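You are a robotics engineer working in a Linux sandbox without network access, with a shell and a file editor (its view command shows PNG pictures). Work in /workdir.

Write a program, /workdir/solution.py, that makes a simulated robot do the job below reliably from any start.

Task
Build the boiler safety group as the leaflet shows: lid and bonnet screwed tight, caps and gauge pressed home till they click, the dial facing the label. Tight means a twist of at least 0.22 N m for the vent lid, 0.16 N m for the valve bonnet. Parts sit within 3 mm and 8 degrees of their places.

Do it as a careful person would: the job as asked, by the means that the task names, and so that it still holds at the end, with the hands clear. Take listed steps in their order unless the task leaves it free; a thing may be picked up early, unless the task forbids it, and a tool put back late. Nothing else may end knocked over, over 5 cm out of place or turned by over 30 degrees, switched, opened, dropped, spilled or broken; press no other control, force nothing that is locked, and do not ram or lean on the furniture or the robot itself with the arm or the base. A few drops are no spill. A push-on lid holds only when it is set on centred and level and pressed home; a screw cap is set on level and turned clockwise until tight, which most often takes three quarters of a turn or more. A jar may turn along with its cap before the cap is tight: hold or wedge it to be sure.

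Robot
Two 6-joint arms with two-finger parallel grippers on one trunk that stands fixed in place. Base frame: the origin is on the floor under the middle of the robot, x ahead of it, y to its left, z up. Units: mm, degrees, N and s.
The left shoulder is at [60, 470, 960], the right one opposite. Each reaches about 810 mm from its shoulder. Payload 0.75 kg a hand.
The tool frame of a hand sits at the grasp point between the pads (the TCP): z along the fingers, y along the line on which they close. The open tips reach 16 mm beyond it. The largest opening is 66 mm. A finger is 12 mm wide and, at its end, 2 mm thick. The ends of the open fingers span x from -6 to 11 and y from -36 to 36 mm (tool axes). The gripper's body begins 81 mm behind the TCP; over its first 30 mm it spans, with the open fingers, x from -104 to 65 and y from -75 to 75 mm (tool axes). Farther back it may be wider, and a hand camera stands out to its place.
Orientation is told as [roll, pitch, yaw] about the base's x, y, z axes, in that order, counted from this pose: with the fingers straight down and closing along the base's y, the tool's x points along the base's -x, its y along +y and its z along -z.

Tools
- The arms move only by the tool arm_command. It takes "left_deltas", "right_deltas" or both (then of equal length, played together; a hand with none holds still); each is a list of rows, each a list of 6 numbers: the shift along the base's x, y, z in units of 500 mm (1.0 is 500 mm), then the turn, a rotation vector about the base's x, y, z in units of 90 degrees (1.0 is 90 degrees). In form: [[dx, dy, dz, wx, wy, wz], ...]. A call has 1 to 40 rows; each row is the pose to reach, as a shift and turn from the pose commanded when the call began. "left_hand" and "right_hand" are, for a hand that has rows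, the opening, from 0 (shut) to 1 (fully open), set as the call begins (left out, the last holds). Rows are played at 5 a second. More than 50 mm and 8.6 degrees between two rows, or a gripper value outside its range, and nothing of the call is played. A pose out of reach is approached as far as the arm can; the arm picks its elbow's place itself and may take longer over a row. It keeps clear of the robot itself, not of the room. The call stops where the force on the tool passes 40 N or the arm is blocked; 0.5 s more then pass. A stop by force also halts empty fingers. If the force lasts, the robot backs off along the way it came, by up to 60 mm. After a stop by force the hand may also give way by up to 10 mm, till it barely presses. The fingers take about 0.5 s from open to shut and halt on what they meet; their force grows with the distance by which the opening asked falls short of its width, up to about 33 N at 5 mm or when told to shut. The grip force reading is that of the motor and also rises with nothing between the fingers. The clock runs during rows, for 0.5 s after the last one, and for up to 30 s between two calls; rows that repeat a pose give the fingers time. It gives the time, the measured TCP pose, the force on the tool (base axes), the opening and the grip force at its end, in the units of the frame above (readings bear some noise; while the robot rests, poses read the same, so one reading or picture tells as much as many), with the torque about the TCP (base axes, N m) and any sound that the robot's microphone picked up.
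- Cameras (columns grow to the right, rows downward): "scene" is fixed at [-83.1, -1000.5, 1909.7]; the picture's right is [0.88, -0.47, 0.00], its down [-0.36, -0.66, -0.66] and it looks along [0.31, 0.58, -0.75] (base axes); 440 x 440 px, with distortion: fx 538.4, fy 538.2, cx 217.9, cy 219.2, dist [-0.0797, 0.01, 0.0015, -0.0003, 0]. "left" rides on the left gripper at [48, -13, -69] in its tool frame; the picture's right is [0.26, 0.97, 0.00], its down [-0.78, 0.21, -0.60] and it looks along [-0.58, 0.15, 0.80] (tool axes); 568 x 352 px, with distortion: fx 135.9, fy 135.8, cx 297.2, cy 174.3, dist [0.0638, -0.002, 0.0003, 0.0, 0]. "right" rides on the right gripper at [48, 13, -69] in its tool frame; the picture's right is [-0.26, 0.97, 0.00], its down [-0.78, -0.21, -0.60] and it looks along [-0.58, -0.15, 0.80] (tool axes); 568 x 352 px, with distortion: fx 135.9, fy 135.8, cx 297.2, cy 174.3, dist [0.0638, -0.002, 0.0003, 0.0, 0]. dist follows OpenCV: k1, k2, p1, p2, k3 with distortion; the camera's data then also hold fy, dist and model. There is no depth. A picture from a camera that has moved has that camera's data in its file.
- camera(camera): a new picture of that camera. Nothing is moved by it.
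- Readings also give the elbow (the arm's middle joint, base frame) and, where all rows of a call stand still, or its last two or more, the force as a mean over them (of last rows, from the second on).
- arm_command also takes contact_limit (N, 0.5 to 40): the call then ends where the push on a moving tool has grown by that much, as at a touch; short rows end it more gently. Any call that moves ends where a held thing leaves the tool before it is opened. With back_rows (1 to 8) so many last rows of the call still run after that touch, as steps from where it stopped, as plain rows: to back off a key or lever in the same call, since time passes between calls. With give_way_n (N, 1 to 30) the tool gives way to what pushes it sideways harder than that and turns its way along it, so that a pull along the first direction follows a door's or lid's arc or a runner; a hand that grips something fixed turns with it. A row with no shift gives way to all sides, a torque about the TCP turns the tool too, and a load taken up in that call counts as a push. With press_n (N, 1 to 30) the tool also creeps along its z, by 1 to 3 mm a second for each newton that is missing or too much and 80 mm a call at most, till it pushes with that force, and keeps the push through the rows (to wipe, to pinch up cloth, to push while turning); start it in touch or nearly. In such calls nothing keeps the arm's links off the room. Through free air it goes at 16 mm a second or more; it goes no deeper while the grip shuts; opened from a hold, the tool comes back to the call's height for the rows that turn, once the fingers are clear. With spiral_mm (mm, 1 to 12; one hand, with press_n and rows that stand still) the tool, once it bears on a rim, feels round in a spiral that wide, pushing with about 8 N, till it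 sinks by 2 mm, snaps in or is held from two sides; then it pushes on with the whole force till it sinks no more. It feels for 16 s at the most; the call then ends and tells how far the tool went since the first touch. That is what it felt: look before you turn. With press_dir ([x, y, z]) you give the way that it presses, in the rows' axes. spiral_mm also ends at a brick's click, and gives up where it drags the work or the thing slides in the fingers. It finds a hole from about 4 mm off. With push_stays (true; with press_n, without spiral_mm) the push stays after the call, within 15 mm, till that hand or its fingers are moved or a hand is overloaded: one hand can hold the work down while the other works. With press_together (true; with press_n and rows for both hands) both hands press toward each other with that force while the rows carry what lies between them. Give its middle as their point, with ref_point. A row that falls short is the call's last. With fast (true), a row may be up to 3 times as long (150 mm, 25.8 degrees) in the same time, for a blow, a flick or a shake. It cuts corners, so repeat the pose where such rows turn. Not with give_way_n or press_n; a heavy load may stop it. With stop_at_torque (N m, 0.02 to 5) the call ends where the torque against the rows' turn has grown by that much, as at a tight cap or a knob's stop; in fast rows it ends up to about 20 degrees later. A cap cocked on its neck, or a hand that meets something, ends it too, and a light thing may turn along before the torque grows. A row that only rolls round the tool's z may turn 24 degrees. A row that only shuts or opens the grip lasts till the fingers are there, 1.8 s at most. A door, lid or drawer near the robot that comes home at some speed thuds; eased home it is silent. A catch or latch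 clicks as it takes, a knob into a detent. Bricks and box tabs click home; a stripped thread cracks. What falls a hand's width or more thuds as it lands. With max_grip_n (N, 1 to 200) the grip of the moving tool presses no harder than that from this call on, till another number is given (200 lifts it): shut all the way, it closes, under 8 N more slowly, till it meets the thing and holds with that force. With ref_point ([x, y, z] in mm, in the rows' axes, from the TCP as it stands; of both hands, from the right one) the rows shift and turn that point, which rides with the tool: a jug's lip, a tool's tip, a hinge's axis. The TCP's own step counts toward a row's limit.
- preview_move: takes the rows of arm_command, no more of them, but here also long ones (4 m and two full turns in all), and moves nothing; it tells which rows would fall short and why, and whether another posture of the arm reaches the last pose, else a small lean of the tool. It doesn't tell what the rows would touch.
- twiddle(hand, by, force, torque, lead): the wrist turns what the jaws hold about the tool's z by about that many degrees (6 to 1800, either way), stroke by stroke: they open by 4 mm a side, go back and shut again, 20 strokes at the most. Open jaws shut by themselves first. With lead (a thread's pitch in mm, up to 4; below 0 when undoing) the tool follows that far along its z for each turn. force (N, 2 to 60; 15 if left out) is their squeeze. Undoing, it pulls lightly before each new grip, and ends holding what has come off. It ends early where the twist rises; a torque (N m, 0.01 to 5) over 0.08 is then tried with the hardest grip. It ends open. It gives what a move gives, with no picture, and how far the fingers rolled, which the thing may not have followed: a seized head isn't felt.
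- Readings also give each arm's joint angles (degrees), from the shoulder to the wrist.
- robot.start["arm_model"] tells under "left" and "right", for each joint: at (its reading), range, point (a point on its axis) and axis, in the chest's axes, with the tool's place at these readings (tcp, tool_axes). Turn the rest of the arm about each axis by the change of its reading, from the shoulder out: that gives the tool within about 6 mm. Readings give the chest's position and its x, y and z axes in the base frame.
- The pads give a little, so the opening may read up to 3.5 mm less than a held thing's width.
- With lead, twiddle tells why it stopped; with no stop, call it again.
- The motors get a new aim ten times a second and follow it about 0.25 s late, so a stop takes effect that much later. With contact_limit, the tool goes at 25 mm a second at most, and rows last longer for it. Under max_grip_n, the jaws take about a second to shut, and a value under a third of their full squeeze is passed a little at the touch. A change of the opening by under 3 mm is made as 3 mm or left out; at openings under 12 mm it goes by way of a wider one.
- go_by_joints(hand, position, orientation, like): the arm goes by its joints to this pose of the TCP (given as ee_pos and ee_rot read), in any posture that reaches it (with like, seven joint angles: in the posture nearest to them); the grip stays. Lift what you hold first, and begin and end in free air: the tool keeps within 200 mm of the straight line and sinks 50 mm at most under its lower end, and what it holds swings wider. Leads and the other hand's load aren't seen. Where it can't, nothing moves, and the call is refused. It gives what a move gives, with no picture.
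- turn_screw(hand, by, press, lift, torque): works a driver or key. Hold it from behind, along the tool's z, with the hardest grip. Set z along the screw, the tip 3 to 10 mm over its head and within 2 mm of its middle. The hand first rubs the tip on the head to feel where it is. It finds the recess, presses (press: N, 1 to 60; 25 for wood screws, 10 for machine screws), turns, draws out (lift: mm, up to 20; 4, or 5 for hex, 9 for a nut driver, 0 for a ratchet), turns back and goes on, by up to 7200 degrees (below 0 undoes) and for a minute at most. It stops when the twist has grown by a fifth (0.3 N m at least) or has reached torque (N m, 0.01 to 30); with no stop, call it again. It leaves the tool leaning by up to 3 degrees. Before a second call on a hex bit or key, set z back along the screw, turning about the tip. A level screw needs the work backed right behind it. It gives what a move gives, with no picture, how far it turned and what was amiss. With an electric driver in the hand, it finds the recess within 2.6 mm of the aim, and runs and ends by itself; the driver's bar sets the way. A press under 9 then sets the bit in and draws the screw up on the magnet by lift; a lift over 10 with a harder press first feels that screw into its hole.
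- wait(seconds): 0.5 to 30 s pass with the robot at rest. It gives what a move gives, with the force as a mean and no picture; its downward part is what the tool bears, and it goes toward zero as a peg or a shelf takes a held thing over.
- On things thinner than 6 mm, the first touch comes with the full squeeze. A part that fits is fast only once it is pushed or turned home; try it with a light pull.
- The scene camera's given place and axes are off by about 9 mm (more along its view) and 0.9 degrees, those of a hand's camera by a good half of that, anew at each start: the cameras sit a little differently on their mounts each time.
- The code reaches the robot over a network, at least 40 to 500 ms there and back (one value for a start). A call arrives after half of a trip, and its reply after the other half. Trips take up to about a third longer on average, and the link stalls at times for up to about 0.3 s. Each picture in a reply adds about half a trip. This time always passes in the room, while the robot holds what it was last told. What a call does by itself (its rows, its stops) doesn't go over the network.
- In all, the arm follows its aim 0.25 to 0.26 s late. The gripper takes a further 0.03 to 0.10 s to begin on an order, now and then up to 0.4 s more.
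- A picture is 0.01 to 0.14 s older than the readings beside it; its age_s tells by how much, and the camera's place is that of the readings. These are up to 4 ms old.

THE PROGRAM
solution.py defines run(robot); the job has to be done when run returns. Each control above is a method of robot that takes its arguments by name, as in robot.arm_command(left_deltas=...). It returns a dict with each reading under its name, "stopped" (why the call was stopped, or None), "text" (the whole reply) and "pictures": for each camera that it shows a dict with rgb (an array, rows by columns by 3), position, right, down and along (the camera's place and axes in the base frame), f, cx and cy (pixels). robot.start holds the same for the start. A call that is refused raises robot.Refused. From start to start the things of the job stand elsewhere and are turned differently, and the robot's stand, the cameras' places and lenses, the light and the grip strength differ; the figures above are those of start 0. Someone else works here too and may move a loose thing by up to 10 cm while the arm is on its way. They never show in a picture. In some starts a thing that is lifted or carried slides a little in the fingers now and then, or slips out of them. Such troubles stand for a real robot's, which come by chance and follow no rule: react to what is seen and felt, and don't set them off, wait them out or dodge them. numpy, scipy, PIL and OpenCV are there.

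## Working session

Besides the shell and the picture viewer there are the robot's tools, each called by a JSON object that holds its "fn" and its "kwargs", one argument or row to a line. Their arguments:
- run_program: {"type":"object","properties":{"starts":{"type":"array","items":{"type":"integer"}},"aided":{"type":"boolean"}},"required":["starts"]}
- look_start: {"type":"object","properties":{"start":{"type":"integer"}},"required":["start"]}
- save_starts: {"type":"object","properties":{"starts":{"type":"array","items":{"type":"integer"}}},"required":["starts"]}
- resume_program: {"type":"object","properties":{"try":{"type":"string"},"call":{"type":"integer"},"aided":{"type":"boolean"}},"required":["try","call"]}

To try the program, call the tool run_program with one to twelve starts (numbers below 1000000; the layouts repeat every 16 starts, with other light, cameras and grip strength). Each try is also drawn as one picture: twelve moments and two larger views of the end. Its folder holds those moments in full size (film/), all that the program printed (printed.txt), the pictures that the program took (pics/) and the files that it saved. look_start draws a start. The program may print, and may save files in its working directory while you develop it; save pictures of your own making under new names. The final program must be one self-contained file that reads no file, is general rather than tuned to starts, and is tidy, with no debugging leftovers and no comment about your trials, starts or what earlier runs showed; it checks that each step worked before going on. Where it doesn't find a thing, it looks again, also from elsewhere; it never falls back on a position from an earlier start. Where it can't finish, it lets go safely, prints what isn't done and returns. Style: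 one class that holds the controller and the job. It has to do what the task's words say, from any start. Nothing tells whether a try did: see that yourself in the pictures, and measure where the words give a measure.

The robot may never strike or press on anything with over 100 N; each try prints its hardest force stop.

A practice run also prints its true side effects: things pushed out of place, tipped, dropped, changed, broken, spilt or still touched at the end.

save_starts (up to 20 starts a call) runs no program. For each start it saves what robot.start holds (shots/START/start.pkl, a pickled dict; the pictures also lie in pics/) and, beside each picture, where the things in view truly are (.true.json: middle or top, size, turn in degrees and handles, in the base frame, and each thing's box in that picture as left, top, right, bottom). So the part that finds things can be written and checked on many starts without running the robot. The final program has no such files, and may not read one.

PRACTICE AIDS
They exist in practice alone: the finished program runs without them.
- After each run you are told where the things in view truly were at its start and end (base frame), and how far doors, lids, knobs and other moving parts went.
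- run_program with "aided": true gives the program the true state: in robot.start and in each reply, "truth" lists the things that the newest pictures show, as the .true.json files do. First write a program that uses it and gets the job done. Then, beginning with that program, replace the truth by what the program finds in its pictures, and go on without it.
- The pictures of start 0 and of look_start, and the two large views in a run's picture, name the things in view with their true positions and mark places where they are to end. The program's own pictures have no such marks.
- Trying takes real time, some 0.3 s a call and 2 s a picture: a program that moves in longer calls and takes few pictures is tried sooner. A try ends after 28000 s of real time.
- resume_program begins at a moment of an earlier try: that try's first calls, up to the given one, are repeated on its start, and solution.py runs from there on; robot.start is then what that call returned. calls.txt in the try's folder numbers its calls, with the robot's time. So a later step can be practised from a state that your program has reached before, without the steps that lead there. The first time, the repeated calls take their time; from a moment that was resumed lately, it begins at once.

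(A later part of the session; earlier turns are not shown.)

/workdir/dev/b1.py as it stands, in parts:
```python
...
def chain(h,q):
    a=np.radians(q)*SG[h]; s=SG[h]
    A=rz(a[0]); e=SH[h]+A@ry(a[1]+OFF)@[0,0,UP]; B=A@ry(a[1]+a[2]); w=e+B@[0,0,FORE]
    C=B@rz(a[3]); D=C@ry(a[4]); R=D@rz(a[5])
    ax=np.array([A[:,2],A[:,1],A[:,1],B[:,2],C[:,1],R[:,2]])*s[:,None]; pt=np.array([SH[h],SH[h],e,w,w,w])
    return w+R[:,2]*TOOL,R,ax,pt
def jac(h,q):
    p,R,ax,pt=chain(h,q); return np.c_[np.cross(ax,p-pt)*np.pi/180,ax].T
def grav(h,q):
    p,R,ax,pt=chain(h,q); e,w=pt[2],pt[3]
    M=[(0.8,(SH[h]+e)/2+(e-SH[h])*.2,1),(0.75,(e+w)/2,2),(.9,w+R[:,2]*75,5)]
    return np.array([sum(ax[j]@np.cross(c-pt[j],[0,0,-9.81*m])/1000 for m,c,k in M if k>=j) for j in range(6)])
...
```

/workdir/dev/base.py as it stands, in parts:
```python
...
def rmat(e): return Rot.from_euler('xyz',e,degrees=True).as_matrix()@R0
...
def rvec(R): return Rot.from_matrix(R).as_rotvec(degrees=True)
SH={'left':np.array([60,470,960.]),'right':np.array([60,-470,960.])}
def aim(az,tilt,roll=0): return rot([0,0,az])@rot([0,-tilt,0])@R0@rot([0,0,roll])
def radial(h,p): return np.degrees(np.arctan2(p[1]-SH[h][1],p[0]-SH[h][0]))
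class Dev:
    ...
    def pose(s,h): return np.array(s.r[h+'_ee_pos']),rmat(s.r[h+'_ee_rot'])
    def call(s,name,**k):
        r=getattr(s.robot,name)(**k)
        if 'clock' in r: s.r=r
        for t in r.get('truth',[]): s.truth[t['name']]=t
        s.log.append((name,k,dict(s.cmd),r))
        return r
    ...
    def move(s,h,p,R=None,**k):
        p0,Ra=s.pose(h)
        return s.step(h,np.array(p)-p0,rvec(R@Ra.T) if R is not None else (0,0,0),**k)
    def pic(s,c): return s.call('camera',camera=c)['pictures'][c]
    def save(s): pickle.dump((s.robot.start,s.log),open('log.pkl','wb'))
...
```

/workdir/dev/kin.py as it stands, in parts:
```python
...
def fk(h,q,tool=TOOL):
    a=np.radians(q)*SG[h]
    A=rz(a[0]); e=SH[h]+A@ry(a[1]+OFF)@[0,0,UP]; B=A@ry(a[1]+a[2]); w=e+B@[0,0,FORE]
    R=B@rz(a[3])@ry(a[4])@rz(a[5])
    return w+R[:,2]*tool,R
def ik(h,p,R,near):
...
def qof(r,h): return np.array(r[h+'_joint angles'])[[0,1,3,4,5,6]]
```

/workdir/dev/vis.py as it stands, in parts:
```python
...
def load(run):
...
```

```bash
cd /workdir/dev; cat > b2.py <<'E'
from b1 import *
groups={}
for c in cams: groups.setdefault((c['run'],c['h']),[]).append(c)
for (run,h),cs in groups.items():
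    E=[]
    for c in cs:
        R=c['R']@c['Rm'].T; p=c['t']-R@c['tm']; q=ik(h,c['tp'],c['tR'],c['q'])
        c['e']=np.r_[p-c['tp'],rvec(R@c['tR'].T)]; c['qq']=q
        E.append(np.r_[c['tR'].T@c['e'][:3],c['tR'].T@c['e'][3:],c['e'][:3],c['e'][3:],q[[0,1,2,3,4,5]]])
    E=np.array(E)
    print(run[-8:],h,'mean',np.median(E[:,:12],0),'sd',1.48*np.median(abs(E[:,:12]-np.median(E[:,:12],0)),0))
    if 't12' in run or '005' in run: print(E.round(1))
E
python b2.py
```

```text
_start10 left mean [-1.1  -3.45  0.14 -1.34  0.08 -0.41 -0.79 -3.72  0.09  0.88 -0.48  0.9 ] sd [0.9  3.41 1.07 1.06 0.8  0.54 1.21 2.96 1.42 0.89 0.46 0.98]
_start10 right mean [-1.03  0.78 -1.05  0.07 -0.16 -0.59 -0.48  0.61  1.5  -0.18 -0.39  0.43] sd [0.58 1.04 0.77 0.13 0.12 0.11 0.68 1.03 0.61 0.13 0.11 0.12]
_start12 left mean [ 0.2  -0.98 -4.21  0.8  -1.77 -4.94 -1.43  0.05  2.96 -3.15  0.63  4.07] sd [1.79 1.98 1.08 0.95 0.43 0.43 1.01 1.8  0.45 0.67 0.88 0.4 ]
[[  2.1   5.5  -4.9  -1.3  -1.3  -5.4  -0.5   7.    3.   -2.2  -0.1   5.3  14.7  27.4 107.4  36.7  17.5 -52.3]
 [  0.9   0.7  -3.1   0.9  -2.1  -4.6  -1.3   1.5   2.7  -3.   -0.7   4.1  15.   58.5  43.    4.7  61.4 -16.2]
 [ -0.   -0.   -2.7   1.4  -1.8  -4.4  -0.3   0.2   2.7  -2.8  -0.2   4.1  21.3  31.   67.2   2.1  73.2 -15.6]
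 [  0.4  -0.5  -2.5   0.7  -1.8  -5.2  -1.    0.3   2.3  -2.5  -0.2   4.9  26.   24.1 104.7   4.5  39.4 -18. ]
 [ -0.6  -0.8  -4.2   0.5  -2.1  -4.7  -1.2   0.1   4.1  -3.    0.1   4.2  23.5  18.2  83.7   9.2  59.4 -26.2]
 [  2.8  -3.1  -4.3   1.7  -0.7  -5.4  -5.1  -1.3   2.7  -3.8   0.7   4.2  42.9  24.1 110.5 -21.8  24.4  39.9]
 [  1.4   0.3  -4.3   0.1  -1.7  -5.   -2.5   2.6   2.8  -3.3   0.6   4.   23.6  63.7  37.1  13.7  47.  -24.3]
 [ -0.1  -2.4  -5.    1.5  -0.6  -5.2  -3.9  -1.    3.8  -4.5   1.2   2.9  42.   18.5  89.3 -23.6  34.9  33.3]
 [  1.4  -3.2  -3.8   2.1  -0.7  -4.6  -3.8  -2.    2.9  -3.7   0.7   3.4  42.9  29.   64.1  -9.3  66.1  23.3]
 [ -1.1  -2.4  -3.1   0.8  -2.1  -4.4  -1.9  -1.4   3.3  -2.9   0.6   4.   34.3  55.8  36.1   7.5  72.4 -23.5]
 [ -2.3  -1.2  -4.7   0.8  -1.8  -5.   -1.4  -0.3   5.2  -3.7   1.3   3.7  40.1  52.6  48.4   4.8  44.8  -8.5]
 [ -3.5  -1.3  -5.4   0.1  -1.9  -4.9  -1.5  -0.    6.4  -3.3   1.8   3.7  42.2  61.3  32.7  15.2  48.9 -23.9]]
_start12 right mean [-0.27  4.48  2.37  1.61  1.   -1.69 -1.94  4.79 -2.2  -2.08 -0.79  0.51] sd [0.98 2.55 1.23 0.78 1.1  0.66 1.42 2.15 1.16 0.29 0.57 0.51]
[[  2.7   4.2   1.7   1.5   0.2  -2.1  -3.2   3.3  -2.7  -2.2  -0.6   1.3  10.1  36.   87.6   7.   33.7 -15.4]
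 [  0.1   5.5   1.3   1.1   0.1  -2.6  -1.2   5.3  -1.3  -2.1  -0.5   1.9  19.8  27.2 101.8  -3.7  26.7   5.6]
 [  0.2   1.5   2.7   2.2   1.7  -1.2  -0.6   1.7  -2.6  -3.   -0.6   0.3  21.6  26.7  74.1  11.1  59.3 -28.8]
 [ -3.    4.8   0.1  -0.9   3.3  -1.   -0.8   5.3   1.8  -1.9   2.7   1.3  16.6  65.3  35.8  17.   42.3 -27.4]
 [  0.5   0.    1.9   2.3   1.8  -0.8   0.1   0.2  -1.9  -2.9  -0.8  -0.   25.8  17.7  76.5   9.6  67.5 -28.8]
 [  0.7   3.8   3.8   1.1   1.6  -1.9  -2.2   3.4  -3.5  -2.4  -0.8   0.8  31.8  19.7  84.5  19.8  44.1 -35.3]
 [ -0.7   5.7   3.2   1.7   0.6  -1.8  -2.3   5.7  -2.4  -2.1  -1.3   0.6  38.3  48.5  54.8   4.4  44.5  -8.4]
 [ -0.7   4.2   2.7   2.2   0.5  -1.4  -1.6   4.3  -2.   -2.1  -1.5   0.2  40.4  43.1  53.2   3.2  54.6  -6.4]
 [  0.8   8.2   4.7  -0.3   1.4  -2.5  -6.6   5.5  -4.1  -1.9  -0.8   2.   40.6  30.4  89.2  40.1  27.  -57.6]
 [ -0.9   6.7   2.    1.5  -0.2  -1.8  -2.7   6.4  -1.   -1.7  -1.6   0.4  45.   57.8  41.1  -6.1  41.8   9. ]
 [ -0.7   1.8   3.2   2.4   1.4  -0.9  -1.4   1.9  -2.9  -2.1  -2.1   0.2  51.4  61.2  36.1   6.1  69.5 -25.1]
 [ -1.1   7.1   1.3   1.7  -0.2  -1.6  -3.4   6.4  -0.4  -1.6  -1.7   0.2  49.2  56.9  41.5  -7.8  44.3  11.6]]
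_start14 left mean [ 0.48  0.8  -1.5   0.36 -0.31 -5.68 -0.23  1.24  0.93 -2.7   0.91  4.93] sd [0.84 1.6  0.83 0.61 0.47 0.17 1.02 1.59 0.98 1.08 0.67 0.52]
_start14 right mean [ 2.45 -4.16  0.31 -0.22  0.4  -2.43  1.15 -4.67 -1.6  -0.88 -0.44  2.14] sd [0.8  1.05 1.04 0.52 0.17 0.13 1.48 0.68 1.49 0.84 0.54 0.41]
_start15 left mean [ 0.86 -4.57 -3.94  1.61 -2.42 -0.32 -3.51 -2.78  3.53 -2.52 -1.35 -0.25] sd [1.49 2.36 1.98 0.85 0.27 0.27 2.25 1.8  1.83 0.42 0.64 0.49]
_start15 right mean [ 0.79  1.02 -0.12  0.9   0.75 -1.8  -1.55  0.09 -0.12 -1.47 -0.59  1.3 ] sd [0.66 1.21 0.6  0.41 0.67 0.37 1.1  0.51 0.91 0.14 0.28 0.59]
6_start2 left mean [ 0.21 -0.67 -0.84 -0.7  -0.07  3.48 -0.94 -0.39  0.55  1.62 -0.79 -3.  ] sd [0.79 0.51 1.26 0.16 0.4  0.2  0.69 0.49 1.04 0.6  0.45 0.14]
6_start2 right mean [-0.12  5.57  1.85  1.99  1.09 -5.18 -3.4   4.42 -1.76 -3.38 -2.5   3.52] sd [0.65 3.56 2.02 1.28 1.03 0.55 3.49 2.64 1.58 0.39 1.02 1.28]
6_start8 left mean [-0.11  0.29  0.56 -1.61  0.78  1.87  0.11  0.13 -0.33  2.13 -0.15 -1.42] sd [0.68 1.33 1.81 0.89 1.12 0.84 0.79 1.78 1.63 0.26 0.81 0.56]
6_start8 right mean [ 1.98 -1.25  1.07  0.21  1.88 -2.51  0.34 -1.97 -1.03 -2.34 -0.17  2.11] sd [2.95 1.79 1.24 0.46 0.43 0.14 0.75 0.93 1.84 0.17 0.66 0.32]
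5_start3 left mean [-0.49 -2.9   0.4  -0.2  -0.41 -1.13 -0.94 -3.8  -0.68  0.23 -1.03  1.03] sd [3.62 6.6  1.78 1.95 0.68 0.84 4.49 2.71 1.16 1.77 1.08 1.03]
[[  -1.5   -4.6   -0.4   -0.3   -0.8   -0.3   -2.4   -4.     1.1   -0.5   -0.7    0.4   42.8    9.3  121.5    3.    18.2   -4.7]
 [  -2.3   -0.1    0.4   -1.7   -0.7   -1.3    1.5   -1.7   -0.4    0.6   -1.7    1.3   43.2   27.3   85.4    0.2   66.9   -1.9]
 [  -3.    -0.7    0.9   -1.7   -0.9   -1.6    1.6   -2.6   -0.9    0.5   -1.8    1.6   48.2   41.3   60.5   -0.2   77.5    3. ]
 [  -2.9   -2.1    0.4   -1.4   -1.1   -1.4    0.6   -3.6    0.2   -0.    -1.5    1.7   53.    47.2   52.4   -1.5   69.5    8.4]
 [   3.   -10.7   -1.6    1.8   -0.1   -0.2   -8.3   -7.6   -0.7   -1.3    0.7   -1.    60.3   25.3  110.   -71.4   20.3   93.8]
 [   3.2   -9.    -3.3    1.8   -0.8   -0.5   -6.    -8.1    0.5   -1.8   -0.5   -0.8   69.4   36.6   92.7  -55.9   42.4  100.2]
 [   5.    -9.2   -3.3    2.    -0.    -0.3   -7.5   -8.    -0.7   -1.6    0.2   -1.1   60.6   21.3  120.7  -76.    30.7  116.4]
 [   3.3   -3.7    3.1    0.     2.    -0.9   -3.7    0.3   -4.6    1.9    0.8    0.7   20.7   23.4  115.2   63.5   40.4 -115.1]
 [  -0.8    3.5    2.    -0.7    2.    -1.7    2.4   -2.8   -1.8    1.5   -1.4    1.8   34.1   36.9   69.1   10.2   73.6  -89.6]
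 [  -0.2    6.     1.2   -0.1    2.3   -2.2    2.7   -5.3   -1.4    1.3   -2.     2.2   43.2   57.5   33.9    4.5   91.5 -106.8]]
5_start3 right mean [ 0.63  1.63 -1.28 -0.31  0.3  -0.22 -1.95  0.06  1.09 -0.08  0.32  0.3 ] sd [0.67 0.54 0.21 0.08 0.15 0.1  0.68 0.48 0.58 0.14 0.24 0.15]
[[ -0.3   1.8  -1.5  -0.4   0.5  -0.1  -1.2   1.3   1.5  -0.1   0.6   0.2  51.7  43.2  57.7  -1.2  69.1   7.2]
 [ -0.5   0.5  -1.1  -0.3   0.2  -0.3  -0.5  -0.3   1.2  -0.2   0.    0.4  37.8  31.2  98.3  57.7  34.1 -91.9]
 [  0.8   1.9  -1.4  -0.2  -0.1  -0.2  -2.4   0.3   0.6   0.1  -0.    0.3  55.9  26.7 102.  -23.3  16.6  31. ]
 [  1.    1.2  -2.1  -0.4   0.3  -0.2  -1.8  -0.2   1.9   0.1   0.5   0.3  46.   16.5 114.3  -0.2  38.5   1.4]
 [ -0.4   1.5  -3.2  -0.3   0.3  -0.2  -2.4  -0.2   2.7  -0.1   0.3   0.4  46.3  -0.  137.6 -17.4   1.2  18.3]
 [  1.1   2.2  -1.2  -0.3   0.3  -0.3  -2.5   0.6   1.   -0.1   0.4   0.3  55.3  28.1 107.7  -2.8  34.3  12.5]
 [  0.8   1.7  -1.2  -0.5  -0.   -0.5  -2.1   0.3   0.7   0.2   0.2   0.7  60.1  35.5  92.5 -14.2  27.4  26.3]
 [  0.5   0.2  -1.1  -0.3   0.4  -0.1  -0.7  -0.4   1.   -0.1   0.4   0.2  36.8  31.2 100.4   4.7  31.7 -12.2]]
```

```bash
cd /workdir/dev; cat > b3.py <<'E'
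from b1 import *
def skew(v): return np.array([[0,-v[2],v[1]],[v[2],0,-v[0]],[-v[1],v[0],0]])
groups={}
for c in cams: groups.setdefault((c['run'],c['h']),[]).append(c)
for (run,h),cs in groups.items():
    prev=None
    for c in cs:
        R=c['R']@c['Rm'].T; p=c['t']-R@c['tm']; q=ik(h,c['tp'],c['tR'],c['q'])
        c['e']=np.r_[p-c['tp'],rvec(R@c['tR'].T)]; c['qq']=q
        c['dir']=np.sign(q-prev) if prev is not None else np.zeros(6); prev=q
        T=np.eye(6); T[:3,3:]=-skew(c['t']-p)*np.pi/180
        C=np.linalg.inv(T.T@c['A']@T+np.eye(6)*1e-4)*.5**2+np.diag([.3,.3,.3,.05,.05,.05])**2
        c['W']=np.linalg.inv(np.linalg.cholesky(C))
def feats(c,names):
    h=c['h'];q=c['qq']; p,R,ax,pt=chain(h,q); J=jac(h,q); g=grav(h,q); F={}
    F['joint']=(J,[1,1,1.5,2.5,2,3]); Z=np.zeros((3,3))
    F['toolt']=(np.r_[R,Z],[2,2,2]); F['toolr']=(np.r_[Z,R],[1.5]*3)
    F['baset']=(np.r_[np.eye(3),Z],[2,2,2]); F['baser']=(np.r_[-skew(p-SH[h])*np.pi/180,np.eye(3)],[.3]*3)
    F['worldr']=(np.r_[Z,np.eye(3)],[1.5]*3)
    F['len']=(np.r_[np.c_[(pt[2]-pt[1])/306,(pt[3]-pt[2])/300],np.zeros((3,2))],[2,2])
    F['sag']=(J[:,1:5]*g[1:5],[.1,.2,1,1]); F['lash']=(J*c['dir'],[.1]*6); F['glash']=((J*np.sign(g))[:,[3,4]],[.2]*2)
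    F['gain']=(J*(q-[35,35,75,0,50,0])/50,[.5]*6)
    F['s1']=(np.c_[J*np.sin(np.radians(q)),J*np.cos(np.radians(q))],[.7]*12)
    return np.hstack([F[n][0] for n in names]),np.concatenate([F[n][1] for n in names])
def fit(names,pr=False):
    tot=[];ev=0
    for (run,h),cs in groups.items():
        X=np.array([c['W']@feats(c,names)[0] for c in cs]); y=np.array([c['W']@c['e'] for c in cs]); sd=feats(cs[0],names)[1]; w=np.ones(len(cs))
        for it in range(8):
            A=np.einsum('n,nij,nik->jk',w,X,X)+np.diag(1/sd**2); x=np.linalg.solve(A,np.einsum('n,nij,ni->j',w,X,y)); r=y-X@x; w=1/(1+np.sum(r*r,1)/20)
        ev+=np.sum(20*np.log(1+np.sum(r*r,1)/20))+np.sum(x*x/sd**2)+np.linalg.slogdet(A*np.outer(sd,sd))[1]
        res=np.array([c['e']-feats(c,names)[0]@x for c in cs]); tot.append(res)
        if pr: print(run[-8:],h[0],x)
    print(names,round(ev),1.48*np.median(abs(np.vstack(tot)),0))
if __name__=='__main__':
  fit(['joint'])
  for n in ['toolt','toolr','baset','baser','worldr','len','sag','lash','glash','gain','s1']: fit(['joint',n])
  for n in ['toolr','baset','baser','worldr','len','sag','lash','glash','gain','s1']: fit(['joint','toolt',n])
E
python b3.py
```

```text
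['joint'] 3402 [1.01 1.16 0.95 0.16 0.2  0.09]
['joint', 'toolt'] 2910 [0.84 0.79 0.8  0.12 0.14 0.08]
['joint', 'toolr'] 3213 [0.88 0.92 0.81 0.1  0.12 0.07]
['joint', 'baset'] 2520 [0.64 0.63 0.69 0.11 0.12 0.07]
['joint', 'baser'] 3207 [1.   0.96 0.82 0.15 0.21 0.08]
['joint', 'worldr'] 3172 [0.86 0.83 0.83 0.09 0.12 0.09]
['joint', 'len'] 2864 [0.65 0.75 0.7  0.12 0.14 0.08]
['joint', 'sag'] 3274 [0.96 1.   0.72 0.15 0.18 0.09]
['joint', 'lash'] 3434 [0.9  1.1  0.95 0.14 0.19 0.09]
['joint', 'glash'] 3404 [1.02 1.15 0.89 0.15 0.19 0.09]
['joint', 'gain'] 3080 [0.74 0.82 0.68 0.14 0.16 0.08]
['joint', 's1'] 3134 [0.61 0.75 0.59 0.14 0.16 0.08]
['joint', 'toolt', 'toolr'] 2830 [0.66 0.72 0.82 0.1  0.11 0.08]
['joint', 'toolt', 'baset'] 2474 [0.56 0.55 0.58 0.1  0.13 0.07]
['joint', 'toolt', 'baser'] 2743 [0.81 0.65 0.71 0.11 0.12 0.07]
['joint', 'toolt', 'worldr'] 2842 [0.66 0.69 0.86 0.08 0.1  0.07]
['joint', 'toolt', 'len'] 2690 [0.57 0.67 0.57 0.11 0.14 0.08]
['joint', 'toolt', 'sag'] 2887 [0.78 0.77 0.66 0.12 0.14 0.08]
['joint', 'toolt', 'lash'] 2982 [0.72 0.66 0.77 0.11 0.14 0.08]
['joint', 'toolt', 'glash'] 2903 [0.86 0.72 0.79 0.11 0.13 0.09]
['joint', 'toolt', 'gain'] 2801 [0.67 0.59 0.59 0.11 0.13 0.07]
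['joint', 'toolt', 's1'] 2855 [0.6  0.57 0.53 0.11 0.12 0.07]
```

```bash
cd /workdir/dev; cat > b4.py <<'E'
from b3 import *
fit(['joint','baset'],1)
for n in ['toolt','toolr','baser','worldr','len','sag','lash','glash','gain','s1']: fit(['joint','baset',n])
fit(['joint','baset','toolt','toolr','sag','len'],1)
E
python b4.py
```

```text
_start10 l [ 0.57  0.47 -0.44 -2.6  -0.21  3.   -3.12 -2.97  2.22]
_start10 r [ 0.28 -0.25  0.4  -0.46 -0.36 -0.02  0.92 -0.52  0.57]
_start12 l [-0.44 -0.01  0.15  1.75 -1.74  3.41 -6.29  2.35  1.85]
_start12 r [ 1.16  0.09 -0.23 -3.46  0.35  1.6   0.86  1.31 -1.27]
_start14 l [-0.14  0.21 -0.12  1.01 -0.56  4.72 -2.01  2.84  1.33]
_start14 r [-0.5   0.22 -0.06  0.78  0.34 -3.38 -0.18 -1.77  1.04]
_start15 l [ -0.45  -0.04   0.04   1.57  -2.76  -1.14 -10.45   2.65   1.04]
_start15 r [ 0.4   0.21  0.05 -1.54  0.08 -0.46 -0.57  0.36  2.37]
6_start2 l [ 0.24  0.24  0.15 -1.04 -0.62 -2.53 -1.94 -0.44  2.98]
6_start2 r [ 1.47  0.18  0.03 -4.39  0.53 -0.83  2.    2.39  0.95]
6_start8 l [ 0.54  0.61 -0.36 -2.24  0.49  0.19  0.28 -1.28  3.02]
6_start8 r [ 0.44  0.17 -0.06 -1.36  1.51 -1.3   4.55  0.49  1.32]
5_start3 l [ 0.77 -0.01  0.55 -1.93 -1.47  2.81 -0.01 -0.88  1.45]
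5_start3 r [ 0.22  0.24  0.13  0.23 -0.24 -0.25  0.17 -0.81  3.63]
['joint', 'baset'] 2520 [0.64 0.63 0.69 0.11 0.12 0.07]
['joint', 'baset', 'toolt'] 2474 [0.56 0.55 0.58 0.1  0.13 0.07]
['joint', 'baset', 'toolr'] 2463 [0.55 0.58 0.65 0.08 0.1  0.07]
['joint', 'baset', 'baser'] 2327 [0.59 0.57 0.58 0.09 0.1  0.07]
['joint', 'baset', 'worldr'] 2485 [0.58 0.53 0.65 0.07 0.1  0.07]
['joint', 'baset', 'len'] 2366 [0.51 0.55 0.46 0.11 0.12 0.08]
['joint', 'baset', 'sag'] 2512 [0.52 0.58 0.61 0.09 0.12 0.07]
['joint', 'baset', 'lash'] 2662 [0.61 0.58 0.65 0.1  0.12 0.07]
['joint', 'baset', 'glash'] 2500 [0.64 0.62 0.66 0.1  0.11 0.07]
['joint', 'baset', 'gain'] 2519 [0.52 0.49 0.5  0.09 0.12 0.07]
['joint', 'baset', 's1'] 2594 [0.49 0.45 0.45 0.08 0.11 0.07]
_start10 l [ 0.67 -0.17 -0.06 -2.44 -0.17  2.39 -2.87 -0.94 -0.51  0.96 -0.87  0.31 -0.17  0.09 -0.6   0.03 -0.05  0.28  0.38  2.41  1.38]
_start10 r [ 0.19  0.32  0.31 -0.49 -0.16 -0.07 -3.31 -2.   -0.15  0.74 -0.97  1.01 -0.08  0.21 -0.02 -0.03 -0.16 -0.1   0.12  2.18  0.66]
_start12 l [-0.5  -0.1   0.21  1.74 -1.67  2.7  -7.72  1.6   0.64  0.54  0.74  0.01  0.09  0.26 -0.67  0.01 -0.09 -0.13 -0.06  0.2   0.28]
_start12 r [ 1.07  0.25  0.03 -3.38  0.26  1.21 -2.6  -0.03 -0.43 -0.21 -0.14  1.24 -0.03 -0.14  0.3  -0.01 -0.03  1.14  0.18  2.55  1.62]
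_start14 l [-0.24  0.17 -0.34  0.96 -0.42  3.73 -2.44  3.14  0.61  1.8  -0.83  0.16  0.1   0.02 -0.93  0.    0.03 -0.05  0.03  1.61  1.01]
_start14 r [-0.34 -0.03  0.25  0.82  0.45 -2.63  2.24 -2.4   1.52  1.12  0.67 -0.13  0.11 -0.28 -0.66  0.01  0.   -0.2  -0.31  0.67  0.81]
_start15 l [-0.34 -0.64  0.56  1.48 -3.01 -0.8  -8.28  3.19  0.34  2.97 -0.53  0.59 -0.05  0.55  0.2   0.04 -0.14 -0.15  0.15 -0.93  0.69]
_start15 r [ 0.45  0.12  0.04 -1.41  0.19 -0.41 -1.4  -1.24 -0.29 -0.2   0.11 -0.6   0.14  0.08 -0.1  -0.    0.    0.21 -0.13  1.77  0.76]
6_start2 l [ 0.37 -0.3   0.52 -1.03 -0.74 -1.93 -2.39  0.15  0.92 -1.52  0.79  0.07 -0.02  0.23  0.48  0.02  0.02  0.22 -0.45  0.64  0.24]
6_start2 r [ 1.51  0.39 -0.25 -4.31  0.69 -0.67  0.41  1.91  0.25  1.3  -1.25 -0.46  0.07  0.06 -0.17 -0.01  0.01  0.31 -0.32  1.42  1.14]
6_start8 l [ 0.36  0.59 -0.68 -2.13  0.5  -0.03 -1.54 -0.57 -0.05 -0.3  -1.25 -1.71 -0.06  0.27  0.01 -0.    0.05 -0.02 -0.05  1.15  1.05]
6_start8 r [ 0.43  0.52 -0.56 -1.5   1.8  -0.97  2.5  -0.3   0.48  0.94 -0.41 -0.44 -0.14  0.12 -0.24 -0.02  0.03  0.12 -0.54  1.2   1.05]
5_start3 l [ 0.49 -0.14  0.37 -1.98 -1.34  2.08 -3.05 -2.94  1.05  0.93  1.44 -0.19  0.19  0.15 -0.52  0.01  0.02 -0.2  -0.1   0.22  0.94]
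5_start3 r [-0.04 -0.04 -0.05 -0.01  0.11 -0.19 -3.95 -1.94 -1.14  0.95  0.07 -0.63 -0.33  0.46 -0.05  0.02 -0.1  -0.43 -0.19  2.83  1.01]
['joint', 'baset', 'toolt', 'toolr', 'sag', 'len'] 2387 [0.37 0.39 0.37 0.07 0.09 0.06]
```

```bash
cd /workdir/dev; cat > b5.py <<'E'
from b1 import *
for run in sorted(glob.glob('../runs/00*')):
  try: st,log=pickle.load(open(run+'/log.pkl','rb'))
  except Exception as e: continue
  for h in SH:
    X=[];Y=[];Gv=[]; R0_=rmat(st[h+'_ee_rot']); bad=False
    for n,k,cmd,r in log:
        if n!='arm_command' or h+'_deltas' not in k: continue
        if r['stopped'] or 'out of reach' in r['text']: break
        p,R=cmd[h]; R=R@R0_.T@rmat([0,0,0]); q=ik(h,np.array(r[h+'_ee_pos']),rmat(r[h+'_ee_rot']),qof(r,h)); qc=ik(h,p,R,q)
        J=jac(h,q); tau=J[:3].T@np.array(r[h+'_force'])*180/np.pi/1000+J[3:].T@np.array(r[h+'_wrist_torque'])
        if q[2]>50 and q[4]>20: X.append(qc-q);Y.append(-tau);Gv.append(grav(h,q))
    if len(X)<8: continue
    X,Y,Gv=map(np.array,(X,Y,Gv)); K=[np.polyfit(X[:,j],Y[:,j],1) for j in range(6)]
    print(run[-9:],h[0],len(X),'K',np.array(K)[:,0],'off',np.array(K)[:,1],'res',np.array([np.std(Y[:,j]-np.polyval(K[j],X[:,j])) for j in range(6)]),'band',(np.percentile(Y,90,0)-np.percentile(Y,10,0))/2)
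    if 'start8' in run and h=='right': print(np.c_[X,Y,Gv[:,1:5]])
E
python b5.py; python - <<'E'
import json,glob,numpy as np
for i in range(16):
    T={}
    for f in glob.glob(f'/workdir/shots/{i}/pics/*.true.json'):
        for t in json.load(open(f))['things']: T[t['name']]=t
    S=T['safety group stand']['centre']
    d=lambda p:(int(np.hypot(p[0]-60,p[1]-470)),int(np.hypot(p[0]-60,p[1]+470)))
    print(i,S[:2],'vent',d((S[0],S[1]+75)),'g',d(S),'valve',d((S[0],S[1]-75)),*[(n[-6:],d(T[n]['centre']),T[n]['yaw'],T[n]['tilt']) for n in ('valve bonnet','pressure gauge') if n in T])
E
```

```text
05_start3 l 74 K [ 0.62  0.74  1.85 -0.03 -0.52 -0.01] off [-0.13  0.09 -0.26 -0.02 -0.46  0.  ] res [0.29 0.49 0.55 0.09 0.38 0.03] band [0.36 0.8  1.19 0.1  0.58 0.04]
05_start3 r 13 K [ 1.72  0.56  0.67  0.02  0.01 -0.01] off [-0.16 -0.22 -0.15  0.02  0.06  0.01] res [0.3  0.68 0.77 0.09 0.55 0.03] band [0.32 0.92 1.14 0.1  0.74 0.04]
6_start10 l 22 K [-0.23  0.53  1.24  0.03 -0.09 -0.03] off [ 0.    0.   -0.07  0.   -0.09  0.01] res [0.24 0.59 0.67 0.08 0.64 0.03] band [0.26 0.87 1.19 0.09 0.75 0.04]
6_start10 r 12 K [-0.23  0.46  1.09 -0.01 -0.23 -0.02] off [-0.06 -0.12 -0.56 -0.01 -0.39 -0.  ] res [0.24 0.42 0.84 0.06 0.68 0.03] band [0.28 0.65 1.3  0.07 0.85 0.04]
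6_start12 l 14 K [ 0.02  0.46  1.47  0.05 -0.26 -0.03] off [ 0.02  0.03 -0.34  0.04 -0.15 -0.  ] res [0.3  0.62 0.47 0.1  0.58 0.03] band [0.35 1.06 1.21 0.13 0.65 0.04]
6_start12 r 16 K [-0.43  0.73  1.36  0.02 -0.43 -0.02] off [ 0.06 -0.01  0.08 -0.01 -0.45  0.02] res [0.42 0.6  0.8  0.1  0.71 0.02] band [0.45 1.1  1.33 0.1  0.95 0.03]
6_start14 l 24 K [ 0.2   0.41  1.08 -0.04 -0.51 -0.04] off [-0.12 -0.17 -0.04 -0.04 -0.46  0.01] res [0.26 0.48 0.6  0.08 0.6  0.02] band [0.3  0.71 1.23 0.09 0.84 0.04]
6_start14 r 17 K [-0.51  0.5   0.54  0.01  0.04 -0.01] off [ 0.   -0.2  -0.19  0.01  0.21  0.  ] res [0.18 0.38 0.65 0.06 0.45 0.03] band [0.2  0.67 0.95 0.07 0.68 0.03]
6_start15 l 18 K [ 0.22  0.56  1.08  0.02 -0.18 -0.  ] off [ 0.05 -0.11 -0.27  0.04 -0.33  0.  ] res [0.27 0.51 0.85 0.09 0.69 0.03] band [0.31 0.95 1.39 0.1  0.88 0.03]
6_start15 r 26 K [-0.47  0.89  1.    0.03 -0.77 -0.02] off [ 0.02 -0.01 -0.01  0.01 -0.74  0.01] res [0.29 0.5  0.87 0.1  0.62 0.03] band [0.29 1.15 1.38 0.13 0.92 0.04]
06_start2 l 27 K [-0.14  0.89  1.06  0.05 -0.22 -0.02] off [-0.02 -0.11 -0.02  0.   -0.4   0.01] res [0.28 0.45 0.63 0.08 0.49 0.02] band [0.37 0.92 1.05 0.1  0.55 0.02]
06_start2 r 19 K [ 0.22  0.47  1.16  0.03 -0.45 -0.02] off [-0.07 -0.22 -0.36  0.04 -0.74  0.02] res [0.29 0.54 0.76 0.07 0.54 0.03] band [0.29 0.93 1.26 0.09 0.7  0.04]
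06_start8 l 23 K [ 0.01  0.63  1.76  0.03 -0.37 -0.03] off [-0.02 -0.08 -0.06  0.   -0.45 -0.  ] res [0.25 0.54 0.5  0.08 0.56 0.03] band [0.27 0.89 1.33 0.1  0.78 0.03]
06_start8 r 14 K [ 0.22  0.2   1.08  0.04  0.45 -0.  ] off [ 0.05 -0.06 -0.    0.09  0.6   0.  ] res [0.3  0.55 1.03 0.07 0.8  0.03] band [0.4  0.77 1.68 0.09 1.11 0.03]
[[-0.35  0.23  1.41 -0.03 -1.94 -0.06  0.15  0.21  0.07  0.19 -0.25  0.03  2.58  3.69 -0.01 -0.  ]
 [ 0.31  1.16 -0.24 -2.33 -1.86  2.7   0.21 -0.22 -1.31 -0.   -0.75  0.02  4.91  3.2   0.06  0.25]
 [ 0.39 -0.3  -0.47 -1.33 -0.67  1.81 -0.33 -0.63 -0.2  -0.03  0.1   0.04  5.12  3.12  0.06  0.25]
 [ 0.   -1.24  0.56 -0.6  -0.42  1.04  0.    0.28  1.82  0.14  1.28 -0.02  7.39  3.92  0.14  0.22]
 [ 0.01  0.5  -0.72 -0.24 -0.73  0.6  -0.29 -0.55 -1.78 -0.   -1.09  0.    8.2   3.72 -0.06  0.15]
 [ 0.41  0.63  0.21 -0.71 -1.5   0.71  0.68  0.93  0.6   0.18  0.11  0.01  8.59  3.47 -0.05  0.15]
 [ 0.28 -1.67  0.25 -0.54 -1.44  0.97  0.5  -1.04 -0.3   0.15  0.21  0.01  8.5   3.64 -0.06  0.12]
 [ 0.31 -1.42  0.85 -0.55 -1.67  1.21  0.13  0.25  1.86 -0.02  1.16  0.04  7.75  3.85 -0.08  0.27]
 [ 0.1   0.35 -0.78 -0.19 -0.9   0.78 -0.04 -0.47 -1.69  0.02 -1.39 -0.01  9.65  3.99 -0.08  0.26]
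 [ 0.01 -1.16  0.31 -0.95 -0.63  1.58 -0.   -0.36  1.42  0.01  1.26 -0.04  8.27  3.7   0.06  0.17]
 [-0.05  0.81 -0.21 -0.79 -0.87  1.3   0.43  0.76  0.59  0.1   0.11 -0.02  8.33  3.46  0.05  0.18]
 [-0.04 -1.1  -0.69 -0.37 -0.66  0.67 -0.08 -1.04 -0.54  0.01  0.01  0.01  8.22  3.61  0.05  0.16]
 [ 0.19 -1.39  0.13 -1.58 -0.48  1.64 -0.43  0.22  1.72  0.04  1.13 -0.04  9.01  4.01  0.15  0.35]
 [ 0.11 -0.26  0.67 -0.53 -1.45  0.35  0.14 -0.2  -0.93  0.03 -0.36 -0.02  2.53  3.73  0.    0.01]]
0 [473.0, -30.0] vent (592, 660) g (648, 603) valve (707, 551) ('bonnet', (871, 623), 157.0, 93) (' gauge', (808, 688), 93.0, 90)
1 [523.0, -30.0] vent (628, 692) g (681, 638) valve (738, 589) ('bonnet', (850, 689), -75.0, 93) (' gauge', (694, 871), 121.0, 90)
2 [473.0, 120.0] vent (496, 782) g (541, 720) valve (592, 660) ('bonnet', (737, 680), -126.0, 93) (' gauge', (561, 1078), -178.0, 90)
3 [423.0, 70.0] vent (487, 714) g (540, 650) valve (597, 589) ('bonnet', (648, 722), 93.0, 93) (' gauge', (508, 1015), 113.0, 90)
4 [473.0, 20.0] vent (557, 699) g (610, 640) valve (667, 585) ('bonnet', (812, 682), -169.0, 93) (' gauge', (651, 750), -114.0, 90)
5 [473.0, 20.0] vent (557, 699) g (610, 640) valve (667, 585) ('bonnet', (1074, 501), -117.0, 93) (' gauge', (708, 774), 83.0, 90)
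6 [523.0, -80.0] vent (663, 656) g (718, 605) valve (777, 559) ('bonnet', (850, 725), -9.0, 93) (' gauge', (678, 904), -154.0, 90)
7 [523.0, -30.0] vent (628, 692) g (681, 638) valve (738, 589) ('bonnet', (882, 679), -85.0, 93) (' gauge', (794, 690), -95.0, 90)
8 [473.0, 120.0] vent (496, 782) g (541, 720) valve (592, 660) ('bonnet', (925, 678), 15.0, 93) (' gauge', (555, 919), 165.0, 0)
9 [423.0, 70.0] vent (487, 714) g (540, 650) valve (597, 589) ('bonnet', (761, 587), -172.0, 93) (' gauge', (585, 961), -2.0, 90)
10 [523.0, 120.0] vent (538, 810) g (580, 749) valve (628, 692) ('bonnet', (731, 852), 179.0, 90) (' gauge', (693, 905), 68.0, 90)
11 [573.0, 20.0] vent (635, 763) g (682, 709) valve (734, 659) ('bonnet', (932, 697), -11.0, 93) (' gauge', (708, 946), 59.0, 0)
12 [573.0, 20.0] vent (635, 763) g (682, 709) valve (734, 659) ('bonnet', (972, 715), 48.0, 93) (' gauge', (701, 886), 26.0, 90)
13 [523.0, 70.0] vent (565, 769) g (611, 711) valve (663, 656) ('bonnet', (905, 668), 110.0, 93) (' gauge', (713, 733), 93.0, 95)
14 [473.0, 70.0] vent (525, 740) g (574, 679) valve (629, 621) ('bonnet', (732, 717), 83.0, 93) (' gauge', (569, 861), 85.0, 90)
15 [523.0, -30.0] vent (628, 692) g (681, 638) valve (738, 589) ('bonnet', (887, 656), 152.0, 93) (' gauge', (696, 856), -28.0, 90)
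```

```bash
cd /workdir/dev; cat e1.py; cat > b6.py <<'E'
from b1 import *
run='../runs/005_start3'; h='left'
st,log=pickle.load(open(run+'/log.pkl','rb')); R0_=rmat(st[h+'_ee_rot']); prev=qof(st,h); k=0
print(st[h+'_ee_pos'],st[h+'_ee_rot'],st[h+'_force'],st[h+'_wrist_torque'])
for n,kw,cmd,r in log:
    if n!='arm_command' or h+'_deltas' not in kw: continue
    p,R=cmd[h]; R=R@R0_.T@rmat([0,0,0]); q=ik(h,np.array(r[h+'_ee_pos']),rmat(r[h+'_ee_rot']),qof(r,h)); qc=ik(h,p,R,q)
    k+=1
    if k%2 and k<90: print(k,'dq',(q-prev).round(1),'lag',qc-q,'F',r[h+'_force'],r[h+'_wrist_torque'])
    prev=q
E
python b6.py | sed 's/  */ /g'
```

```text
def run(robot):
    d=Dev(robot); t0=time.time(); print(os.getcwd())
    h='left'
    d.move('right',[300,-400,1050],aim(0,0))
    p=np.array([420,150,900.])
    d.move(h,p,aim(radial(h,p),30)); d.show(h,'start'); print(d.cmd[h][0])
    for ax in range(3):
        for sg in (1,-1):
            for i in range(8):
                v=np.zeros(3); v[ax]=sg*1.5
                d.step(h,v); d.show(h,f'ax{ax} {sg}')
    print('t',time.time()-t0)
    # stand from many sides
    c=np.array([423,70,800.])
    for (p,az,tilt) in [([380,170,870],-45,30),([400,150,880],-45,0),([420,70,880],-45,0),([420,0,870],-45,10),([370,60,830],-30,40),([350,20,820],-10,40),([360,140,820],-10,40),([420,210,830],-85,40),([470,150,880],-120,10),([470,60,880],-150,5)]:
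        d.move(h,d.pose(h)[0]*[1,1,0]+[0,0,900]); d.move(h,[p[0],p[1],900],aim(az,tilt)); d.move(h,p,aim(az,tilt)); d.show(h,'v'); d.pic(h)
    print('t',time.time()-t0)
    d.move(h,d.pose(h)[0]*[1,1,0]+[0,0,1000]); d.move(h,[300,400,1050],aim(0,0))
    h='right'
    for (p,az,tilt) in [([420,-20,880],45,10),([420,-70,830],85,40),([380,-40,840],45,35),([344,-176,830],45,10),([330,-190,790],45,40),([313,-115,780],45,10),([348,-13,800],45,25),([444,-173,780],45,15)]:
        d.move(h,d.pose(h)[0]*[1,1,0]+[0,0,900]); d.move(h,[p[0],p[1],900],aim(az,tilt)); d.move(h,p,aim(az,tilt)); d.show(h,'v'); d.pic(h)
    print('t',time.time()-t0)
    d.save()
[353.6, 222.2, 998.2] [0.5, 0.5, -0.1] [1.2, 0.6, 0.7] [0.03, 0.0, 0.03]
1 dq [ 1.1 7.3 14.9 1.9 -53. -42.1] lag [ 0.09 0.3 0.51 -0.43 -1.21 0.7 ] F [0.1, -0.5, 1.4] [0.08, 0.04, 0.0]
3 dq [-0. 0.1 0. 0. -0.1 -0. ] lag [ 0. 0.35 -0.04 -0.55 -0.92 0.73] F [-1.5, 1.0, 1.6] [0.04, 0.01, 0.02]
5 dq [-0.2 0.2 -0.2 0.2 -0. -0.4] lag [-0.03 0.27 -0.35 -0.49 -0.83 0.65] F [-3.1, 1.9, 0.7] [-0.01, -0.07, -0.02]
7 dq [-0.1 0.3 -0.3 0.3 0. -0.3] lag [-0.14 0.18 -0.27 -0.39 -0.62 0.47] F [-3.1, 1.9, -0.2] [-0.07, -0.15, -0.04]
9 dq [-0.1 0.2 -0.3 0.1 0.1 -0.2] lag [-0.09 0.28 -0.32 -0.21 -0.67 0.35] F [-4.6, 1.8, -0.6] [-0.13, -0.14, -0.01]
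11 dq [-0. 0. -0. 0.1 0. -0.1] lag [ 0.23 -0.11 0.3 -0.65 -0.92 0.93] F [0.5, 1.2, -0.2] [0.0, -0.01, 0.01]
13 dq [ 0.2 -0. 0.3 -0.4 -0. 0.6] lag [ 0.26 -0.47 0.53 -0.46 -1.07 0.61] F [2.6, -1.3, 1.2] [0.01, 0.08, 0.02]
15 dq [ 0.2 -0.1 0.5 -0.2 -0.2 0.4] lag [ 0.23 -0.77 0.34 -0.45 -0.98 0.58] F [3.3, -2.0, -0.3] [0.06, 0.11, 0.03]
17 dq [ 0.2 -0.1 0.4 -0.2 -0.1 0.3] lag [ 0.27 -1.07 0.42 -0.72 -1.16 0.85] F [4.2, -3.3, -1.6] [0.1, 0.12, 0.01]
19 dq [ 0. -0.2 0.3 -0. -0.2 -0.1] lag [-0.11 -1.11 0.4 -0.3 -1. 0.32] F [2.9, -3.3, -1.7] [0.12, 0.06, 0.01]
21 dq [-0.2 -0.2 0.3 0.2 -0.1 -0.3] lag [-0.19 -1.14 0.44 -0.28 -1.11 0.33] F [4.1, -3.7, -1.8] [0.1, 0.08, -0.01]
23 dq [-0.1 -0.2 0.2 0.2 -0. -0.4] lag [-0.15 -1.14 0.54 -0.27 -1.22 0.35] F [4.0, -3.0, -0.9] [0.1, 0.12, 0.0]
25 dq [-0.3 -0.1 0.3 0.4 -0.2 -0.6] lag [-0.04 -1.14 0.53 -0.37 -1.1 0.55] F [4.2, -3.1, -1.5] [0.13, 0.11, 0.01]
27 dq [ 0. -0. -0. -0.2 0. 0.4] lag [ 0.26 -0.8 0.04 -0.42 -0.95 0.59] F [2.5, -0.6, -1.7] [-0.01, 0.04, 0.06]
29 dq [ 0.1 0. -0.1 -0.1 -0. 0.2] lag [ 0.29 -0.48 -0.32 -0.5 -0.82 0.68] F [-0.3, 0.1, -1.1] [-0.1, -0.08, 0.0]
31 dq [ 0.3 0. -0.2 -0.3 0.1 0.5] lag [ 0.22 -0.15 -0.27 -0.48 -0.69 0.61] F [-2.5, 1.8, -1.6] [-0.08, -0.07, 0.02]
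33 dq [ 0.2 0. -0.1 -0.2 0.1 0.4] lag [ 0.27 0.17 -0.31 -0.54 -0.77 0.7 ] F [-2.4, 1.3, -0.4] [-0.11, -0.09, 0.0]
35 dq [ 0. -0. 0. -0. 0.1 0. ] lag [ 0.26 -0.13 -0.39 -0.53 -0.59 0.68] F [-2.0, 1.4, -1.2] [-0.12, -0.09, 0.02]
37 dq [ 0.1 -0.1 -0.1 -0.1 0.2 0.1] lag [ 0.21 -0.41 -0.25 -0.47 -0.55 0.58] F [-1.4, 1.9, -1.4] [-0.11, -0.05, 0.05]
39 dq [ 0. -0. -0. -0.1 0.1 0.2] lag [ 0.17 -0.69 -0.34 -0.32 -0.47 0.33] F [-0.4, 1.3, -1.1] [-0.11, -0.08, -0.01]
41 dq [-0. -0. -0.1 0.1 0.2 -0.2] lag [ 0.29 -0.96 -0.27 -0.74 -0.58 0.88] F [0.3, -0.6, -3.5] [-0.07, -0.1, 0.02]
43 dq [ 0.1 0. -0. -0.3 -0.1 0.3] lag [ 0.21 -0.66 0.05 -0.43 -1.1 0.54] F [1.3, -0.5, -1.2] [0.12, 0.1, -0.04]
45 dq [ 0. -0. 0. 0. -0.2 -0. ] lag [ 0.21 -0.35 0.27 -0.44 -1.13 0.54] F [0.3, -0.6, 0.3] [0.09, 0.13, -0.01]
47 dq [-0. 0. 0. 0. -0.4 -0.1] lag [ 0.21 -0.04 0.47 -0.46 -1.14 0.57] F [2.1, -1.5, 0.9] [0.11, 0.11, 0.03]
49 dq [ 0. -0. 0.2 -0. -0.2 0. ] lag [ 0.21 0.28 0.39 -0.45 -1.18 0.56] F [0.9, -0.4, 2.6] [0.09, 0.12, -0.01]
51 dq [ 1.5 -5. 9.2 0.6 -2.5 -2.4] lag [ 0.24 -1.08 0.85 -0.08 -1.47 0.27] F [3.9, -2.7, -1.7] [0.1, 0.05, -0.01]
53 dq [-0. -1.1 -0.5 -0.2 3.1 0.3] lag [ 0.13 -0.94 -0.1 0.19 -0.95 -0.14] F [-0.2, 0.1, -4.2] [-0.11, -0.06, 0.01]
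55 dq [ 0. 2.6 0.6 -0. -2.4 0. ] lag [ 0.31 0.08 0.61 -0.41 -0.9 0.38] F [0.7, -1.2, 0.7] [0.09, 0.14, -0.02]
57 dq [ 5.1 12.7 -26. -0.6 12.1 5.1] lag [ 0.14 -0.05 -0.36 -0.24 -0.58 0.28] F [-3.6, 3.7, -0.9] [-0.05, -0.04, 0.02]
59 dq [-0. 0.1 -1.1 -0.1 1.9 -0.1] lag [-0.02 -0.45 -0.66 -0.05 0.01 0.39] F [-3.4, 2.9, -1.4] [-0.07, -0.12, -0.02]
61 dq [-0. 1.3 3.6 -0.1 -6. -0.3] lag [ 0.21 0.16 -0.05 -0.44 -0.44 0.37] F [-0.1, -1.1, 1.3] [0.08, 0.12, 0.04]
63 dq [ 7.2 -28.3 54.9 -43.4 -45. 56.9] lag [ 0.33 -1.45 0.93 -2.42 -1.02 2.46] F [2.2, -3.8, -1.3] [0.07, 0.01, 0.08]
65 dq [ 0. -5.2 -1.5 19.1 3.8 -20.9] lag [ 0.27 -1.26 -0.45 -0.61 0.08 1.3 ] F [0.6, -1.1, -3.2] [-0.09, 0.0, -0.07]
67 dq [ 0. 9.4 2.6 -8.3 -7.1 13.3] lag [-0.09 0.16 0.27 -0.24 -0.86 0.54] F [0.9, -1.6, 1.7] [0.06, -0.03, 0.1]
69 dq [ -8.7 -19.3 25.1 -5. -10.6 1.3] lag [-0.09 -1.09 0.75 -1.43 -1. 1.54] F [2.6, -3.9, -1.0] [0.1, 0.02, 0.09]
71 dq [ -0.1 -7.9 -1.7 16.3 4.2 -20. ] lag [-0.12 -0.96 -0.39 -0.4 -0.1 0.83] F [0.2, -1.0, -2.8] [-0.07, 0.05, -0.14]
73 dq [ 0.3 8.9 3.8 10.9 -9.1 -17.9] lag [ 0.06 0.53 0.29 0.99 -0.74 -0.99] F [0.8, 0.3, 1.1] [-0.1, 0.05, -0.11]
75 dq [ 12.9 19.1 -46.4 -42.2 31. 11.6] lag [ 0.27 -0.2 0.07 -0.52 -0.82 -0.15] F [-4.7, 2.1, -0.3] [-0.07, -0.11, 0.04]
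77 dq [ 0. 0.1 -0.6 -0.1 1.7 0.4] lag [ 0.3 -1.26 0.56 -0.48 -1.46 0.57] F [-2.1, 2.4, -1.0] [-0.08, -0.1, 0.05]
79 dq [-0. 0.6 6.8 -0.6 -5. -0.8] lag [ 0.22 -3.51 3.37 -0.27 -2.76 -0.04] F [8.0, -7.6, -0.8] [0.09, 0.14, 0.03]
81 dq [-25.9 -79.7 93.8 -5.3 -14. 122.9] lag [ 0.03 1.37 -19.22 -0.31 17.31 0.4 ] F [3.3, -0.4, 0.4] [-0.07, -0.18, 0.01]
```

```bash
mkdir -p /workdir/src; cd /workdir/dev; cat > e3.py <<'E'
def run(robot):
    d=Dev(robot); rng=np.random.default_rng(1); out=[]
    d.move('left',[300,450,1050],aim(0,0)); d.move('right',[300,-450,1050],aim(0,0)); d.pic('scene')
    S=np.array(d.truth['safety group stand']['centre'],float)
    h='right'; near=np.array([0,0,90,0,90,0.]); cur=lambda h:ik(h,*d.pose(h),qof(d.r,h))
    qc={k:cur(k) for k in SH}
    def jmove(h,q1,hold=0,rate=1.,**k):
        q0=qc[h]; p0,Ra=fk(h,q0); P=[fk(h,q0+(q1-q0)*t) for t in np.linspace(0,1,21)]
        n=int(np.ceil(max(1,max(max(np.linalg.norm(b[0]-a[0])/45,np.linalg.norm(rvec(b[1]@a[1].T))/7.5) for a,b in zip(P,P[1:]))*20/rate)))
        rows=[]
        for t in np.linspace(0,1,n+1)[1:]:
            p,R=fk(h,q0+(q1-q0)*t); rows.append(list((p-p0)/500)+list(rvec(R@Ra.T)/90))
        qc[h]=q1; d.cmd[h]=fk(h,q1); r=d.call('arm_command',**{h+'_deltas':rows+[rows[-1]]*hold},**k)
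        if r['stopped'] or 'reach' in r['text']: print(r['text'][:300])
        return r
    def note(tag): out.append((tag,h,qc[h].copy(),cur(h),np.r_[d.r[h+'_force'],d.r[h+'_wrist_torque']],d.r['clock']))
    # free moves
    for i in range(22):
        while 1:
            p=np.array([rng.uniform(250,600),rng.uniform(-600,-100),rng.uniform(890,1000)]); R=aim(radial(h,p)+rng.uniform(-50,50),rng.uniform(0,45))
            if np.linalg.norm(p-R[:,2]*TOOL-SH[h])<595:
                q=ik(h,p,R,qc[h])
                if q[4]>15 and q[1]<65 and abs(q-qc[h]).min()>3: break
        jmove(h,q); note('fast'); d.call('wait',seconds=.5); note('w1')
        if i%3==0: d.call('wait',seconds=2); note('w2')
    # press on the bench beside the board
    for az,tilt,p in ((0,0,[S[0]-60,S[1]-430,720]),(0,35,[S[0]+80,S[1]-430,720]),(45,30,[S[0]+80,S[1]-430,720])):
        R=aim(az,tilt); p=np.array(p,float)-R[:,2]*16
        jmove(h,ik(h,p+[0,0,160],R,qc[h]),right_hand=0); jmove(h,ik(h,p+[0,0,25],R,qc[h]),rate=.6); note('above')
        for z in range(20,-60,-4):
            r=jmove(h,ik(h,p+[0,0,z],R,qc[h]),hold=1); note('press')
            if r['stopped'] or r['right_force'][2]>24: break
        for z in range(z+4,25,6): jmove(h,ik(h,p+[0,0,z],R,qc[h]),hold=1); note('back')
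        jmove(h,ik(h,p+[0,0,160],R,qc[h]))
    # look at the other hand
    p=np.array([400,-60,960.]); 
    jmove('left',ik('left',np.array([400,110,1000.]),aim(-90,40),np.array([40,0,90,0,60,0.])),hold=2)
    for az,tilt,op in ((0,0,1),(90,0,.5),(170,0,1),(-80,0,0),(45,0,0)):
        jmove(h,ik(h,p,aim(az,tilt),qc[h]),hold=2,right_hand=op); note('pose'); d.pic('left')
    pickle.dump(out,open('out.pkl','wb')); d.save()
E
cd ..; (cat dev/base.py; grep -v "^from base" dev/kin.py; cat dev/e3.py) > solution.py
```

```text
(no output)
```

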